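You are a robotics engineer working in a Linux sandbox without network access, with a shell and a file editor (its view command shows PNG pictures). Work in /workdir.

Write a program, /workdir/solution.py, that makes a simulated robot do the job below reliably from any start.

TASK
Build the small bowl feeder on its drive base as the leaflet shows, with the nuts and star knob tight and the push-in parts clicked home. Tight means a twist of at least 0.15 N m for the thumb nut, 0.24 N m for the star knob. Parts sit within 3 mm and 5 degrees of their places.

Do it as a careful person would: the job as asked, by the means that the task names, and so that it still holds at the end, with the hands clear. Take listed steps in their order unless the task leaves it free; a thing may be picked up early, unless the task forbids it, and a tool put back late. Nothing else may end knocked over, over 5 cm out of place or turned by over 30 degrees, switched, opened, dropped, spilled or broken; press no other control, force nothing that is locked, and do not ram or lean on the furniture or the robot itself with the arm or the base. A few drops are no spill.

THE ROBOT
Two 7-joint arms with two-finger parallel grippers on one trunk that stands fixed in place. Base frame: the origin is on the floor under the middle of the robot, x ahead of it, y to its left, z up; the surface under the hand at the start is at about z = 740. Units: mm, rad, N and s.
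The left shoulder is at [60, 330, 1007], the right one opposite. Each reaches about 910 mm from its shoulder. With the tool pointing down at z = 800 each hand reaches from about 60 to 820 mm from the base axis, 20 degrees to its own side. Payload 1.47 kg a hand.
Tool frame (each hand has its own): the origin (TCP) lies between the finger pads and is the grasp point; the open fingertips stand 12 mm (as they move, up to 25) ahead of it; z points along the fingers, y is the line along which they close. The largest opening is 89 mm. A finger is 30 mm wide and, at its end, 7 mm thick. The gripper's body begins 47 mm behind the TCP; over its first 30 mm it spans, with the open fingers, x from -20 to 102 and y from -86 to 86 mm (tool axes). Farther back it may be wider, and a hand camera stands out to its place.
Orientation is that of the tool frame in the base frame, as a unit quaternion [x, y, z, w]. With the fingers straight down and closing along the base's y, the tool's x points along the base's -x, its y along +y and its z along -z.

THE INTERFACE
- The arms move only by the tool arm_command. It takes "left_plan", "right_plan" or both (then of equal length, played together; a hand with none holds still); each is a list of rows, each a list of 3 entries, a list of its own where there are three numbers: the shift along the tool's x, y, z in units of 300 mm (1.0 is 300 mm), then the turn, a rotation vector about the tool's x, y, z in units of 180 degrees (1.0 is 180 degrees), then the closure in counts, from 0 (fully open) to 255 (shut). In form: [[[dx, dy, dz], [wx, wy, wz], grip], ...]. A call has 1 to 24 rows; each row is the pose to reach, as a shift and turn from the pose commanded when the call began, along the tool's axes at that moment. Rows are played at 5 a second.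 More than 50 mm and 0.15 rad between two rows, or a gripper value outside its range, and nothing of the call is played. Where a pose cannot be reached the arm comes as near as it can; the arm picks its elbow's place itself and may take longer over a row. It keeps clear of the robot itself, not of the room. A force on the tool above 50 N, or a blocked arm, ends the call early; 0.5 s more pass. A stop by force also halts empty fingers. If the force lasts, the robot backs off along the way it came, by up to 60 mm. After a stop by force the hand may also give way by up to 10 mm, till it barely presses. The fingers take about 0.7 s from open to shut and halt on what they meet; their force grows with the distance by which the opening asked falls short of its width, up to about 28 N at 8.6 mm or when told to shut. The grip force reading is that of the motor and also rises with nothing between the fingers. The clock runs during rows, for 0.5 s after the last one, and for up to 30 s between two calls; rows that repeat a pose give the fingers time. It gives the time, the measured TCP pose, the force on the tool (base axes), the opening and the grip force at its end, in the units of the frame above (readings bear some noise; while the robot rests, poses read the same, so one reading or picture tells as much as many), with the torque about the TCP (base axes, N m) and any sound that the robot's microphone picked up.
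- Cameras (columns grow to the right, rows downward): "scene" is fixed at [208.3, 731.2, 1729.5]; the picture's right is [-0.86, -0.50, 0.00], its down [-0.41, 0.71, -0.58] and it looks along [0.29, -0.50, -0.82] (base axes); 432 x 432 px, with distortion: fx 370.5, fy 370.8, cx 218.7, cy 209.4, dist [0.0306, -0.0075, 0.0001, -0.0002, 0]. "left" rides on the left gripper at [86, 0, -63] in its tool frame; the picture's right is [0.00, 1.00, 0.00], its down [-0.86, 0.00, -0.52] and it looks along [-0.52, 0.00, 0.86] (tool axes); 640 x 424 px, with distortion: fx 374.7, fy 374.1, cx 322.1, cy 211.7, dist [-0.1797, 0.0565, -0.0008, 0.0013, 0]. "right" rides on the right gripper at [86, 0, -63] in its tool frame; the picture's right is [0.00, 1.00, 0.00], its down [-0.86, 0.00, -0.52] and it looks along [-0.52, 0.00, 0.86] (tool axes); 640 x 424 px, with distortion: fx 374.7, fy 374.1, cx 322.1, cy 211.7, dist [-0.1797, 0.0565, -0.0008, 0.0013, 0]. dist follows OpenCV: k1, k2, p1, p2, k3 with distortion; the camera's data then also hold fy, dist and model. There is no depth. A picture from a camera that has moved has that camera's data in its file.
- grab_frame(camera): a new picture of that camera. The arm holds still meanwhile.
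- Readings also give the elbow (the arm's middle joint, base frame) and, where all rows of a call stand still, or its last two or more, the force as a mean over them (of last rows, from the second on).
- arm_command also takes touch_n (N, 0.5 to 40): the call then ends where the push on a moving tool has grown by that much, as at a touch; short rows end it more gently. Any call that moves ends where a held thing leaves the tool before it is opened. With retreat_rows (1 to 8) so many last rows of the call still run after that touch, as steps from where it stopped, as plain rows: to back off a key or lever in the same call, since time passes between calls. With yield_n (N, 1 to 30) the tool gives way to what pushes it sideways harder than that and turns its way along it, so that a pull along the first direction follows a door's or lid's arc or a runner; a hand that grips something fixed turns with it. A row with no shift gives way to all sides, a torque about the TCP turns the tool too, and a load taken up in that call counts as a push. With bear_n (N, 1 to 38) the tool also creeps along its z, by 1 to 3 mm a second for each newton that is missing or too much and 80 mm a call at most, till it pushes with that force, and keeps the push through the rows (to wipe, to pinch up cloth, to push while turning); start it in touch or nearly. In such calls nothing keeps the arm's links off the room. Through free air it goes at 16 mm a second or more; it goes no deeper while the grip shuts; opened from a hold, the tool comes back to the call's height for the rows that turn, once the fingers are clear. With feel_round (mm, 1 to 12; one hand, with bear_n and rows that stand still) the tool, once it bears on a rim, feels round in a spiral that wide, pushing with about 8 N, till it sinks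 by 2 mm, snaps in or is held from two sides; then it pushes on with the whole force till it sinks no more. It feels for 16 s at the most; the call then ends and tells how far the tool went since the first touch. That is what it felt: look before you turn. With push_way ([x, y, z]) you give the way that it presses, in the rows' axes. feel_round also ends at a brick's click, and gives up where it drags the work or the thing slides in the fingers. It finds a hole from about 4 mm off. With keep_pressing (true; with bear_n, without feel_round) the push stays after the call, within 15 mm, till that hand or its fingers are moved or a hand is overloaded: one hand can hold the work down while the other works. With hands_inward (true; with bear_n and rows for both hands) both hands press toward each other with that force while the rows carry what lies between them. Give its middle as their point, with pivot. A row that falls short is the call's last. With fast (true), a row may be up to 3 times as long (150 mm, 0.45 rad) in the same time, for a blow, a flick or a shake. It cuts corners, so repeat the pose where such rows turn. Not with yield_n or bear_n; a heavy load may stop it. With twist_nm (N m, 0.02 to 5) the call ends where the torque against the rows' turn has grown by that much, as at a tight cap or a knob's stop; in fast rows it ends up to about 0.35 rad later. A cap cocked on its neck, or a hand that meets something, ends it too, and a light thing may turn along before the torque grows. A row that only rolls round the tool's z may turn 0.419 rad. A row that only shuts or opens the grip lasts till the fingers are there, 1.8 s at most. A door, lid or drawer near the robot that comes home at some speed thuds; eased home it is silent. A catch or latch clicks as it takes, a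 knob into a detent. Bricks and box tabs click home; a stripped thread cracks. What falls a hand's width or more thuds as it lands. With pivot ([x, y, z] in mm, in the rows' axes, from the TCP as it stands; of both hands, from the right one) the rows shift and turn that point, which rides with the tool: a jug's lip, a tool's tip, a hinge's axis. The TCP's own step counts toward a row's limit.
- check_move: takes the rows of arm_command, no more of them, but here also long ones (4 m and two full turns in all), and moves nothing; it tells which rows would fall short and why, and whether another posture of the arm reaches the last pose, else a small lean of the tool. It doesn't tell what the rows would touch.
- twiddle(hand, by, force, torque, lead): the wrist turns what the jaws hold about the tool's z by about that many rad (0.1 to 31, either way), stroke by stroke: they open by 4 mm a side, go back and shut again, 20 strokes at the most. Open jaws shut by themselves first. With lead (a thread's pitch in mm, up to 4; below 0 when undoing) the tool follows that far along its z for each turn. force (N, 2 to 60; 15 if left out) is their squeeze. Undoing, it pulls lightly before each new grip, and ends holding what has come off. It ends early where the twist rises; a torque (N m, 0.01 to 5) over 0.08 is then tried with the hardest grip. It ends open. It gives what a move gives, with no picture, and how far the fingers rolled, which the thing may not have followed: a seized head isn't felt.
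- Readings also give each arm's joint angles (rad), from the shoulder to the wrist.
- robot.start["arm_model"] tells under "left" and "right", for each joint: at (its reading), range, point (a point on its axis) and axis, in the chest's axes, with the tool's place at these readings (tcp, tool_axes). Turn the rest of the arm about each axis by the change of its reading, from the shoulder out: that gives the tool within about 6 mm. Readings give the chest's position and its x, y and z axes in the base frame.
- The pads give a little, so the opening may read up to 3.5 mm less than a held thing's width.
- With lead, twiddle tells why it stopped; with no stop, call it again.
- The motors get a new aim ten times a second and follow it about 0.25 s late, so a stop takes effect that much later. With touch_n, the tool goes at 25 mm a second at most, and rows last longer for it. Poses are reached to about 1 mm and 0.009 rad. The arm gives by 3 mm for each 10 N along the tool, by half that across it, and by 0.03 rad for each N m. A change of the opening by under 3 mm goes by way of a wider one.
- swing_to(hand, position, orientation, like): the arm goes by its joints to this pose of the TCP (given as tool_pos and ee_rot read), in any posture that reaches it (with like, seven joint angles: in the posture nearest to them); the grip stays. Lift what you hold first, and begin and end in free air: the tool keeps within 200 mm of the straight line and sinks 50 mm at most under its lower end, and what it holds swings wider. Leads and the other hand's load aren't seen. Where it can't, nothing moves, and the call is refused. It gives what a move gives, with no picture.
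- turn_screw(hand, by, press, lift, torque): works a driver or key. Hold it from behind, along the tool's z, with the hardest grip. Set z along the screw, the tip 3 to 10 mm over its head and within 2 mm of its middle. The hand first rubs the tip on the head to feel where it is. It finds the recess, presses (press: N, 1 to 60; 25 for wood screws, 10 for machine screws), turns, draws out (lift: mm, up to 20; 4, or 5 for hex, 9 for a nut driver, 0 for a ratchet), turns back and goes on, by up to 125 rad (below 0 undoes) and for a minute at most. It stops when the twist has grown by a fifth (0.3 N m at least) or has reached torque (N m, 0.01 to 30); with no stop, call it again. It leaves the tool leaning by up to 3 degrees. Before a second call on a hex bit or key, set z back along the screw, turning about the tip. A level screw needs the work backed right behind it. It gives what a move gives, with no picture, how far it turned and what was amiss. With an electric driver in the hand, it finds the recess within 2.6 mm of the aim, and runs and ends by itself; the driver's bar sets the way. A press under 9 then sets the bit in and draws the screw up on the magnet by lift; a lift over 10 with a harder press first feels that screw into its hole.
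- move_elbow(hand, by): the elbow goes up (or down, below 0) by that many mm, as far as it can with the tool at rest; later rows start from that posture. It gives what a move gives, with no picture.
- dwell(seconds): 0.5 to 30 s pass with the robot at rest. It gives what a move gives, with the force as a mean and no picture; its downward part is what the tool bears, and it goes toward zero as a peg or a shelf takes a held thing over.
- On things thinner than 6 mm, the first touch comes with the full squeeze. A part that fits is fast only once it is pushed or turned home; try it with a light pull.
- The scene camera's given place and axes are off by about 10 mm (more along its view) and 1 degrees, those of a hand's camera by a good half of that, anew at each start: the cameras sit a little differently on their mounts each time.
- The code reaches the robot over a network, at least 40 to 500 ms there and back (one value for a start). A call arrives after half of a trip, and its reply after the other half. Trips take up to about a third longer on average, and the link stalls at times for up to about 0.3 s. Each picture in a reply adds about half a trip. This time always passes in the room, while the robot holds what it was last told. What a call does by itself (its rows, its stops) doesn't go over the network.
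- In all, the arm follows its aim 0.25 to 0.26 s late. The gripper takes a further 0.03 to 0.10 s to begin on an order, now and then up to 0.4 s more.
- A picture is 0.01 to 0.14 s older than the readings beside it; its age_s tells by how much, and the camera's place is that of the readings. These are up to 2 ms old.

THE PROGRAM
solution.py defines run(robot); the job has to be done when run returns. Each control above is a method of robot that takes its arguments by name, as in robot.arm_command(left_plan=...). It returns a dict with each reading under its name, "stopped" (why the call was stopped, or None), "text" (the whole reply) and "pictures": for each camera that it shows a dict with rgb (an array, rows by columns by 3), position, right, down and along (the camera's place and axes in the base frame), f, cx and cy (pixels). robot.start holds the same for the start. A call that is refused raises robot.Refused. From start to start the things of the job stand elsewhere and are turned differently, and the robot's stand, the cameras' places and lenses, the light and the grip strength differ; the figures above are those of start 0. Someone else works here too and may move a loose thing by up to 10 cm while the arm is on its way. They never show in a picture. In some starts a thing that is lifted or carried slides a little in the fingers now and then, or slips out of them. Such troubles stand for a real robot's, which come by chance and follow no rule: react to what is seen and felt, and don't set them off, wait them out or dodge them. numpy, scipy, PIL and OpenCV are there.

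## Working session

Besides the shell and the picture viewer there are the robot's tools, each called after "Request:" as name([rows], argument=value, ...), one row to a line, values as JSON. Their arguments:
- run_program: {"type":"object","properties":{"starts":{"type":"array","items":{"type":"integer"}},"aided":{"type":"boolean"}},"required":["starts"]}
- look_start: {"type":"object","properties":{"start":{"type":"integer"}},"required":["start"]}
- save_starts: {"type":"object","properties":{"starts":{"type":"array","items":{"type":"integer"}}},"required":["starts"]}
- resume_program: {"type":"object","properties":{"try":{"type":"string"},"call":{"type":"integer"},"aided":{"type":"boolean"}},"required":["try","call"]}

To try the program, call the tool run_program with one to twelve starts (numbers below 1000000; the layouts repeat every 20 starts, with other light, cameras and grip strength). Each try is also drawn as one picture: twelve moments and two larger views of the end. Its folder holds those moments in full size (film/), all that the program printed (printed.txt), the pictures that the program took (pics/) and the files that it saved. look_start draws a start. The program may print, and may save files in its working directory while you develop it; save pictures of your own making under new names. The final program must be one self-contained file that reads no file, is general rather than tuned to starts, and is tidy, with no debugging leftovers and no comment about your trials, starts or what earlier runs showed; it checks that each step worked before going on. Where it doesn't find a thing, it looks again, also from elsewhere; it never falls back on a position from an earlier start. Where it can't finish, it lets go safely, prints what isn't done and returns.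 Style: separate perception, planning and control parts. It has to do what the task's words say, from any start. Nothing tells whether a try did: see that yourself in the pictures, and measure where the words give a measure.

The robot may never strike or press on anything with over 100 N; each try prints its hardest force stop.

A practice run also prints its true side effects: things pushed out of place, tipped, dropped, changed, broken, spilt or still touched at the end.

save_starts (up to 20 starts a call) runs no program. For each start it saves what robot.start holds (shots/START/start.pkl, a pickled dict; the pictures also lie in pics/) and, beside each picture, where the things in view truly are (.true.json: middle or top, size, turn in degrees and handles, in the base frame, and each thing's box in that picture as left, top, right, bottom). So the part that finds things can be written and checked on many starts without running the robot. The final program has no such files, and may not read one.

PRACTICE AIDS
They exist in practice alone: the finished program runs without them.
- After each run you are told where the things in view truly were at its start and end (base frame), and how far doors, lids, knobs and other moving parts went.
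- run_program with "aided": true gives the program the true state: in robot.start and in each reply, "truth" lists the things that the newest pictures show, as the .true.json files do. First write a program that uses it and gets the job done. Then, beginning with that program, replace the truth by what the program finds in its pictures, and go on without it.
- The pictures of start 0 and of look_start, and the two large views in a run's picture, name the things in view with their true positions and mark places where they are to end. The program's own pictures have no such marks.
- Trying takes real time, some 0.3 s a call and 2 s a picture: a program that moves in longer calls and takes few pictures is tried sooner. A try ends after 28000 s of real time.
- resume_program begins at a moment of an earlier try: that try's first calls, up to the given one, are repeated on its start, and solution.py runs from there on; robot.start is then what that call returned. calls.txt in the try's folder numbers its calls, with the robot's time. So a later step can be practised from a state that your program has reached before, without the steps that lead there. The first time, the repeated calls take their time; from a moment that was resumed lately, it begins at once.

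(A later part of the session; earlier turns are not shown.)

View /workdir/v/a.png

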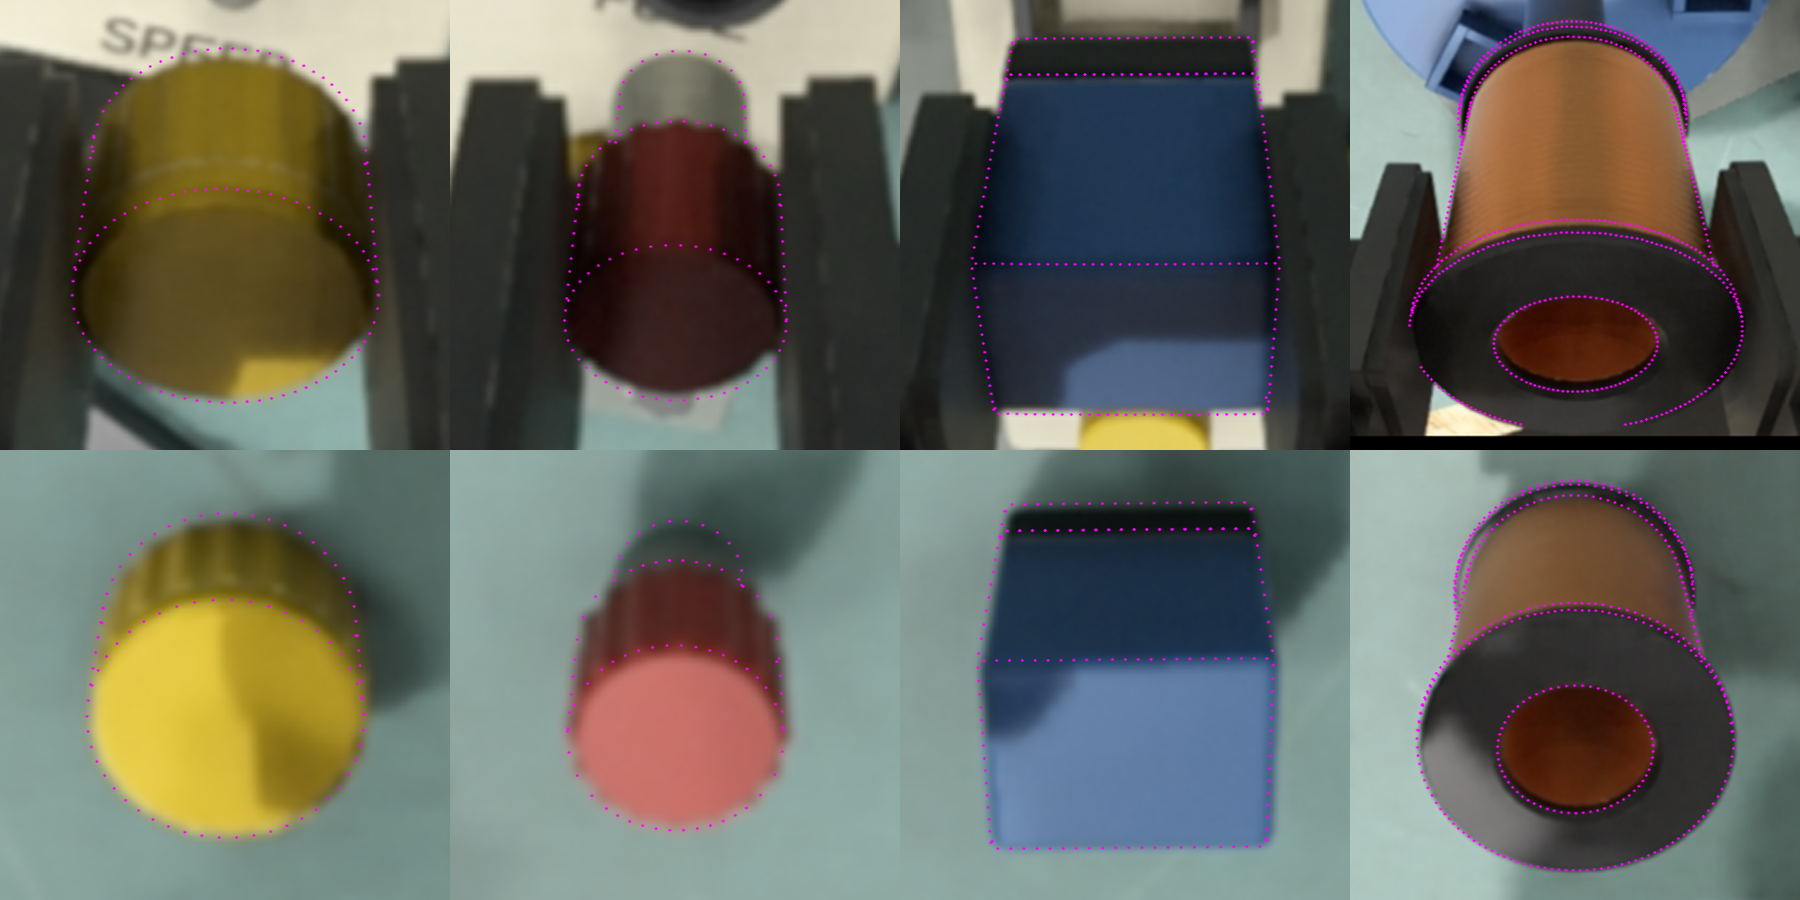

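```bash
cd /workdir && ls -la . src dev runs && wc -l src/*.py
```

```text
.:
total 100
drwxr-xr-x  9 agent agent  4096 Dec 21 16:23 .
drwxr-xr-x 22 root  root   4096 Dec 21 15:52 ..
drwxr-xr-x  2 agent agent  4096 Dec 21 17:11 dev
drwxr-xr-x  2 agent agent  4096 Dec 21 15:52 pics
drwxr-xr-x 14 agent agent  4096 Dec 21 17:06 runs
drwxr-xr-x 22 agent agent  4096 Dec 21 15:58 shots
-rw-r--r--  1 agent agent 59264 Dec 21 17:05 solution.py
drwxr-xr-x  2 agent agent  4096 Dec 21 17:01 src
drwxr-xr-x  3 agent agent  4096 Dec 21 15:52 start0
drwxr-xr-x  2 agent agent  4096 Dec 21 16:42 v

dev:
total 360
drwxr-xr-x 2 agent agent   4096 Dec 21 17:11 .
drwxr-xr-x 9 agent agent   4096 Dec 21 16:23 ..
-rw-r--r-- 1 agent agent   1910 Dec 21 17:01 all.py
-rw-r--r-- 1 agent agent   3128 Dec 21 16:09 ba.py
-rw-r--r-- 1 agent agent 232627 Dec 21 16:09 ba4.pkl
-rw-r--r-- 1 agent agent   1522 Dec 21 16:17 base.pkl
-rw-r--r-- 1 agent agent   1499 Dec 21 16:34 boot.py
-rw-r--r-- 1 agent agent    263 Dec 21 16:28 build.py
-rw-r--r-- 1 agent agent   3054 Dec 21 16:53 cal2.py
-rw-r--r-- 1 agent agent    952 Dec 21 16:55 cal3.py
-rw-r--r-- 1 agent agent   1161 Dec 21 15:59 cam.py
-rw-r--r-- 1 agent agent   2556 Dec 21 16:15 data.py
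-rw-r--r-- 1 agent agent    659 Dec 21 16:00 e1.py
-rw-r--r-- 1 agent agent   2284 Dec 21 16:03 e2.py
-rw-r--r-- 1 agent agent   2358 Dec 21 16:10 e3.py
-rw-r--r-- 1 agent agent   2689 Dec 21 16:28 e4.py
-rw-r--r-- 1 agent agent    967 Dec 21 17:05 e5.py
-rw-r--r-- 1 agent agent   4369 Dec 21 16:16 fitdims.py
-rw-r--r-- 1 agent agent    227 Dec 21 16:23 lib.py
-rw-r--r-- 1 agent agent   1769 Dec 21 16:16 m_base.py
-rw-r--r-- 1 agent agent   4008 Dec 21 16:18 m_parts.py
-rw-r--r-- 1 agent agent    426 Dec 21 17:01 mk.py
-rw-r--r-- 1 agent agent   1294 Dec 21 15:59 mot.py
-rw-r--r-- 1 agent agent   2124 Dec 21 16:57 off.py
-rw-r--r-- 1 agent agent    519 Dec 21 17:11 pics.py
-rw-r--r-- 1 agent agent    868 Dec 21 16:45 scene.py
-rw-r--r-- 1 agent agent   1670 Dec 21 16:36 stats.py
-rw-r--r-- 1 agent agent    422 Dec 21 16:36 t.py
-rw-r--r-- 1 agent agent    257 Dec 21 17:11 t2.py
-rw-r--r-- 1 agent agent    196 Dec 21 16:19 x5.pkl
-rw-r--r-- 1 agent agent    390 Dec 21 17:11 xl.py
-rw-r--r-- 1 agent agent   4355 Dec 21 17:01 xlib.py

runs:
total 56
drwxr-xr-x 14 agent agent 4096 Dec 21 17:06 .
drwxr-xr-x  9 agent agent 4096 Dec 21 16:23 ..
drwxr-xr-x  4 agent agent 4096 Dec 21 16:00 002_start0
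drwxr-xr-x  4 agent agent 4096 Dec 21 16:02 003_start0
drwxr-xr-x  4 agent agent 4096 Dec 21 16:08 004_start0
drwxr-xr-x  4 agent agent 4096 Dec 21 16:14 005_start9
drwxr-xr-x  4 agent agent 4096 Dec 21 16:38 006_start1
drwxr-xr-x  4 agent agent 4096 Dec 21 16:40 007_start0
drwxr-xr-x  4 agent agent 4096 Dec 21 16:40 007_start12
drwxr-xr-x  4 agent agent 4096 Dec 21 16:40 007_start2
drwxr-xr-x  4 agent agent 4096 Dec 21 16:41 007_start3
drwxr-xr-x  4 agent agent 4096 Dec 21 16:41 007_start5
drwxr-xr-x  4 agent agent 4096 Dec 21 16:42 007_start9
drwxr-xr-x  4 agent agent 4096 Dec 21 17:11 008_start1

src:
total 72
drwxr-xr-x 2 agent agent 4096 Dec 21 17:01 .
drwxr-xr-x 9 agent agent 4096 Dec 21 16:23 ..
-rw-r--r-- 1 agent agent 1843 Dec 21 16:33 00_head.py
-rw-r--r-- 1 agent agent 4712 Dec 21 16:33 10_solids.py
-rw-r--r-- 1 agent agent 5669 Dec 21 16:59 20_kit.py
-rw-r--r-- 1 agent agent 1190 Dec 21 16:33 25_gripper.py
-rw-r--r-- 1 agent agent 6390 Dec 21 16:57 30_views.py
-rw-r--r-- 1 agent agent 7920 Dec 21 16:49 35_edges.py
-rw-r--r-- 1 agent agent 7365 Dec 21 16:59 40_search.py
-rw-r--r-- 1 agent agent 3115 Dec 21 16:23 50_kinematics.py
-rw-r--r-- 1 agent agent 4494 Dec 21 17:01 55_clearance.py
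-rw-r--r-- 1 agent agent 3498 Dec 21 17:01 70_hand.py
   71 src/00_head.py
   99 src/10_solids.py
  102 src/20_kit.py
   24 src/25_gripper.py
  136 src/30_views.py
  142 src/35_edges.py
  121 src/40_search.py
   68 src/50_kinematics.py
   94 src/55_clearance.py
   91 src/70_hand.py
  948 total
```

```bash
cd /workdir && cat src/00_head.py src/10_solids.py src/20_kit.py src/25_gripper.py
```

```text
"""Builds the small bowl feeder on its drive base.

The file has five parts: the shapes of the kit, perception (finding those shapes in
the hand cameras' pictures), planning (reach and clearance), control (moving, gripping,
fitting, screwing) and the job itself. Lengths are in mm, angles in rad, forces in N,
and poses are 4 x 4 matrices in the robot's base frame.
"""
import itertools
from dataclasses import dataclass, field, replace
from functools import cached_property

import cv2
import numpy as np
from scipy.spatial.transform import Rotation

PI = np.pi
TABLE_Z = 740.0
UP = np.array([0.0, 0.0, 1.0])


def pose(position=(0, 0, 0), turn=(0, 0, 0)):
    """A pose from a position and a rotation vector."""
    result = np.eye(4)
    result[:3, :3] = cv2.Rodrigues(np.asarray(turn, float))[0]
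    result[:3, 3] = position
    return result


def upright(x=0.0, y=0.0, z=0.0, yaw=0.0):
    c, s = np.cos(yaw), np.sin(yaw)
    return np.array([[c, -s, 0, x], [s, c, 0, y], [0, 0, 1, z], [0, 0, 0, 1.0]])


def inverse(frame):
    result = np.eye(4)
    result[:3, :3] = frame[:3, :3].T
    result[:3, 3] = -frame[:3, 3] @ frame[:3, :3]
    return result


def place(frame, points):
    """Points given in a frame, as seen from outside it."""
    return np.asarray(points, float) @ frame[:3, :3].T + frame[:3, 3]


def shifted(frame, by):
    result = frame.copy()
    result[:3, 3] += by
    return result


def rotation_vector(frame):
    return Rotation.from_matrix(frame[:3, :3]).as_rotvec()


def yaw_of(frame):
    return np.arctan2(frame[1, 0], frame[0, 0])


def wrap(angle, period=2 * PI):
    return (angle + period / 2) % period - period / 2


def unit(vectors):
    return vectors / np.maximum(np.linalg.norm(vectors, axis=-1, keepdims=True), 1e-9)


def distance(a, b):
    return float(np.linalg.norm(a[:3, 3] - b[:3, 3]))


# ======================================================================================
# Shapes
# ======================================================================================

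def circle(radius, z, x=0.0, y=0.0, sides=24, start=0.0):
    angle = start + np.arange(sides) * 2 * PI / sides
    return np.c_[x + radius * np.cos(angle), y + radius * np.sin(angle), np.full(sides, z)]


def oblong(length, width, z, x=0.0, y=0.0):
    return np.array([[1, 1, 0], [-1, 1, 0], [-1, -1, 0], [1, -1, 0]]) * [length / 2, width / 2, 0] + [x, y, z]


class Solid:
    """A convex body between two level outlines, with the rims of any holes in its top."""
    closed = True

    def __init__(self, foot, head, colour, smooth=False, holes=()):
        self.foot, self.head, self.colour, self.smooth, self.holes = foot, head, colour, smooth, holes
        sides = unit(np.cross(np.roll(foot, -1, 0) - foot, head - foot))
        self.normals = np.vstack([sides, UP, -UP])
        self.offsets = (self.normals * np.vstack([foot, head[:1], foot[:1]])).sum(1)

    def moved(self, frame):
        return Solid(place(frame, self.foot), place(frame, self.head), self.colour, self.smooth,
                     [place(frame, hole) for hole in self.holes])

    def edges(self):
        """Rows of: start, end, and the normals of the two faces where only an outline shows."""
        rows = [np.c_[ring, np.roll(ring, -1, 0), np.zeros((len(ring), 6))]
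                for ring in (self.foot, self.head, *self.holes)]
        sides = self.normals[:-2] * self.smooth
        return np.vstack(rows + [np.c_[self.foot, self.head, sides, np.roll(sides, 1, 0)]])

    def faces(self):
        """For each face: its corners, its outward normal and its colour."""
        sides = np.stack([self.foot, np.roll(self.foot, -1, 0), np.roll(self.head, -1, 0), self.head], 1)
        if not self.closed:
            return [(side, 0 * UP, self.colour) for side in sides]
        return ([(face, normal, self.colour) for face, normal in zip([*sides, self.head, self.foot], self.normals)]
                + [(hole, UP, "hole") for hole in self.holes])

    def hides(self, points, eye):
        """Whether the body lies between each point and the eye."""
        outside = points @ self.normals.T - self.offsets + 0.25
        growth = (eye - points) @ self.normals.T
        crossing = -outside / np.where(np.abs(growth) < 1e-9, 1e-9, growth)
        enters = np.where(growth < 0, crossing, 0).max(1)
        leaves = np.where(growth >= 0, crossing, 1).min(1)
        return enters < leaves

    def skin(self, spacing):
        """Points spread over the sides and the top."""
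        def steps(a, b):
            return int(np.linalg.norm(a - b, axis=-1).max() / spacing) + 2
        rings = np.stack([self.foot, self.head])
        after = np.roll(rings, -1, 1)
        foot, head = np.hstack(np.linspace(rings, after, steps(rings, after) - 1, endpoint=False))
        inner = np.broadcast_to(head.mean(0), head.shape) if self.closed else head
        points = np.vstack([*np.linspace(foot, head, steps(foot, head)), *np.linspace(head, inner, steps(head, inner))])
        return points[np.unique(np.round(points / (0.7 * spacing)), axis=0, return_index=True)[1]]


class Wall(Solid):
    """The thin side of an open vessel, seen from above."""
    closed = False

    def hides(self, points, eye):
        inner, z = np.hypot(*self.holes[0][0, :2]), self.head[0, 2]
        at_rim = points + (eye - points) * ((z - points[:, 2]) / (eye[2] - points[:, 2]))[:, None]
        return super().hides(points, eye) & (np.hypot(*at_rim[:, :2].T) > inner)


class Lobed(Solid):
    """A body with a wavy outline, which hides what its round core hides."""

    def hides(self, points, eye):
        (r0, z0), (r1, z1) = ((np.hypot(*ring[:, :2].T).min(), ring[0, 2]) for ring in (self.foot, self.head))
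        return drum(r0, z0, z1, self.colour, top=r1).hides(points, eye)


def block(length, width, z0, z1, colour, x=0.0, y=0.0, holes=()):
    return Solid(oblong(length, width, z0, x, y), oblong(length, width, z1, x, y), colour, holes=holes)


def drum(radius, z0, z1, colour, x=0.0, y=0.0, top=None, bore=None, sides=24):
    holes = [circle(bore, z1, x, y, sides)] if bore else []
    return Solid(circle(radius, z0, x, y, sides), circle(top or radius, z1, x, y, sides), colour, True, holes)


def socket(length, width, wall, z0, z1, colour, x=0.0, y=0.0):
    """Four walls round a pocket of the given size."""
    return block(length + 2 * wall, width + 2 * wall, z0, z1, colour, x, y, [oblong(length, width, z1, x, y)])


def thrice(*solids):
    return [solid.moved(upright(yaw=k * 2 * PI / 3)) for k in range(3) for solid in solids]


@dataclass(eq=False)
class Shape:
    """A kind of thing. Its frame has the origin under its axis, on the face that it stands on."""
    name: str
    solids: list
    key: str                # the colour by which it is first noticed
    fold: int = 1           # how many turns about z look the same; 0 for a round thing

    def __post_init__(self):
        self.edges = np.vstack([solid.edges() for solid in self.solids])
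        self.corners = np.vstack([ring for solid in self.solids for ring in (solid.foot, solid.head)])
        self.radius = np.hypot(*self.corners[:, :2].T).max()
        self.height = self.corners[:, 2].max()
        self.centre = (self.corners.min(0) + self.corners.max(0)) / 2
        self.extent = np.linalg.norm(self.corners - self.centre, axis=1).max()

    @cached_property
    def skin(self):
        return np.vstack([solid.skin(3.0 if self.radius < 100 else 5.0) for solid in self.solids])

    @cached_property
    def faces(self):
        """All faces' corners in one array, where each face begins in it, their normals and colours."""
        rings, normals, colours = zip(*(face for solid in self.solids for face in solid.faces()))
        return np.vstack(rings), np.cumsum([0, *map(len, rings)]), np.array(normals), colours


def lobes(radius, depth, z):
    ring = circle(1.0, z, sides=36)
    ring[:, :2] *= (radius + depth * np.cos(np.arange(36) * PI / 3))[:, None]
    return ring


BASE = Shape("drive base", [
    block(198.3, 293.5, 0, 11.8, "grey", -10.2, -57.4),
    drum(78, 11.8, 37.1, "blue", sides=64), drum(78, 37.1, 40.2, "blue", top=75, sides=64),
    *thrice(socket(23.05, 35.05, 3.7, 40.2, 52.9, "blue", 52)),
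    drum(10.9, 40.2, 112.5, "metal"), drum(10.9, 112.5, 114.5, "metal", top=8.7),
    block(139.4, 55.5, 11.8, 44.6, "cream", 14, -170),
    drum(2.9, 44.6, 58, "metal", -32, -170),
    drum(9.7, 44.6, 57, "dark", 13, -170, bore=6.3),
    socket(22.8, 28.8, 2.75, 44.6, 53.5, "dark", 58, -170),
    socket(14.75, 14.75, 3.75, 11.8, 43.9, "metal", 35, -105),
    *[drum(12.1, 11.8, 31.9, "metal", -91.6, y, bore=9.25) for y in (-85, -155)]], "blue")
RACK = Shape("rack", [block(36, 199, 0, 2, "grey"), block(35.7, 159.8, 2, 26.3, "wood")], "wood", 2)
LEAFLET = Shape("leaflet", [Solid(oblong(195, 420, 0), oblong(3, 420, 257, 51), "cream")], "cream")

KNOB = Shape("speed knob", [drum(11.8, 0, 17, "yellow")], "yellow", 0)
FUSE = Shape("fuse", [drum(5.5, 0, 13, "metal"), drum(8.2, 13, 27, "red")], "red", 0)
RELAY = Shape("relay", [block(21.4, 27.3, 0, 7, "dark"), block(21.4, 27.3, 7, 35.5, "blue")], "blue", 2)
COIL = Shape("magnet coil", [drum(24, 0, 2.2, "dark", sides=32), drum(21.8, 2.2, 53.4, "orange", sides=32),
                             drum(24, 53.4, 55.6, "metal", bore=11.8, sides=32)], "orange", 0)
SPRING = Shape("spring pack", [
    block(33.1, 21.5, 0, 22, "metal"), Solid(oblong(5.8, 19, 22, -6.7), oblong(5.8, 19, 62.5, 6.9), "blue"),
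    block(21.7, 21.7, 62.5, 76, "metal", 7.1), drum(2.85, 76, 96.3, "metal", 7.1, sides=12)], "blue")
PLATE = Shape("armature plate", [
    *thrice(block(18, 20.7, 0, 7.9, "red", 37), drum(12.4, 0, 7.9, "red", 52.4, bore=4.05)),
    drum(30.9, 0, 7.9, "red", sides=32), drum(18.8, 7.9, 31.9, "red"),
    Solid(circle(11.4, 31.9, sides=6, start=0.134), circle(11.4, 39.8, sides=6, start=0.134), "metal"),
    drum(3.9, 39.8, 65.8, "metal", sides=12)], "red", 3)
NUT = Shape("thumb nut", [drum(10.65, 0, 14.8, "brass", bore=3.7)], "brass", 0)
BOWL = Shape("feeder bowl", [
    drum(70, 0, 6, "green", sides=48),
    Solid(circle(20.9, 6), circle(20.9, 9.8), "grey", True, [circle(12.2, 9.8, sides=6, start=PI / 6)]),
    Wall(circle(79, 0, sides=64), circle(79.3, 45, sides=64), "any", True, [circle(77, 45, sides=64)]),
    block(52, 17.1, 45.4, 47.4, "yellow", 25.9, -75.6), block(52, 2, 47.4, 54, "yellow", 25.9, -83.1)], "green")
CONE = Shape("centre cone", [drum(26, 0, 7.5, "cream", sides=32),
                             drum(26, 7.5, 11.7, "cream", top=11.2, bore=4.6, sides=32)], "cream", 0)
STAR = Shape("star knob", [
    drum(8.6, 0, 16.5, "brass"), Lobed(lobes(17.2, 1.3, 16.5), lobes(17.6, 1.35, 26.8), "dark", True),
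    Lobed(lobes(17.6, 1.35, 26.8), lobes(14.9, 1.2, 29.7), "dark", True)], "dark", 6)
PILLAR = Shape("rail pillar", [drum(8, 0, 165.8, "grey"), drum(3.85, 165.8, 177.6, "grey", sides=12)], "grey", 0)
RAIL = Shape("feed rail", [
    block(123.7, 37.9, 0, 8.4, "metal", 0, 7.1, [circle(4.75, 8.4, x) for x in (-35, 35)]),
    socket(15.2, 12.4, 2.55, 8.4, 16, "metal", 0, -1.4),
    *[block(123.7, 6.8, 8.4, 16.4, "grey", 0, y) for y in (10.55, 22.6)]], "grey")
SENSOR = Shape("rail sensor", [block(14.5, 11.3, 0, 30, "orange")], "orange", 2)
POST = Shape("square post", [block(13.4, 13.4, 0, 180, "dark")], "dark", 4)
SWITCH = Shape("level switch", [
    block(27.5, 27.5, 0, 44, "green"), block(50.5, 5.8, 36.2, 39.6, "grey", 39),
    block(2.4, 22.1, 1.2, 37.3, "metal", 65.4)], "green")

IN_RACK = [(POST, upright(0, -60, 4)), (PILLAR, upright(0, 0, 4)), (PILLAR, upright(0, 60, 4))]
FULL_RACK = Shape("rack", RACK.solids + [solid.moved(at) for shape, at in IN_RACK for solid in shape.solids], "wood")

# The loose parts and their numbers, the most telling first.
LOOSE = {BOWL: 1, PLATE: 1, COIL: 1, SPRING: 3, SWITCH: 1, RELAY: 1, RAIL: 1, CONE: 1, STAR: 1, NUT: 3, KNOB: 1,
         SENSOR: 1, FUSE: 1}


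@dataclass(eq=False)
class Thing:
    shape: Shape
    pose: np.ndarray
    score: float = 1.0      # how well the pictures bear it out
    fitted: bool = False    # whether it is part of the feeder or the bench

    @property
    def middle(self):
        return place(self.pose, self.shape.centre)


FULL_OPENING = 88.8
FINGER_HALF_WIDTH = 15.5


def fingertip(opening):
    """How far the fingertips stand ahead of the TCP; they swing on links."""
    return np.sqrt(55.0 ** 2 - (opening / 2 - 9.0) ** 2) - 30.3


def gripper_boxes(opening):
    """The hand as boxes in the tool's frame: x from, to, y from, to, z from, to; mirrored in y."""
    y, z, x = opening / 2, fingertip(opening), FINGER_HALF_WIDTH
    return np.array([
        [-x, x, y, y + 7, z - 11, z], [-x, x, y, y + 13.5, z - 42, z - 11], [-x, x, y - 2, y + 18, z - 55, z - 42],
        [-13, 13, y - 2, y + 30, z - 90, z - 50], [-13, 13, y - 2, y + 51, z - 100, z - 59],
        [-25, 25, -55, 55, -90, -47], [-33, 33, -56, 56, -120, -90], [-42, 42, -56, 56, -290, -120],
        [-56, -28, -25, 25, -122, -85], [70, 114, -20, 20, -105, -58], [30, 90, -8, 8, -135, -90]])


def finger_shape(opening):
    """The two fingers, in the tool's frame."""
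    return Shape("fingers", [block(x1 - x0, y1 - y0, z0, z1, "dark", (x0 + x1) / 2, side * (y0 + y1) / 2)
                             for x0, x1, y0, y1, z0, z1 in gripper_boxes(opening)[:3] + [-1, 1, 0, 3, 0, 1]
                             for side in (-1, 1)], "dark")
```

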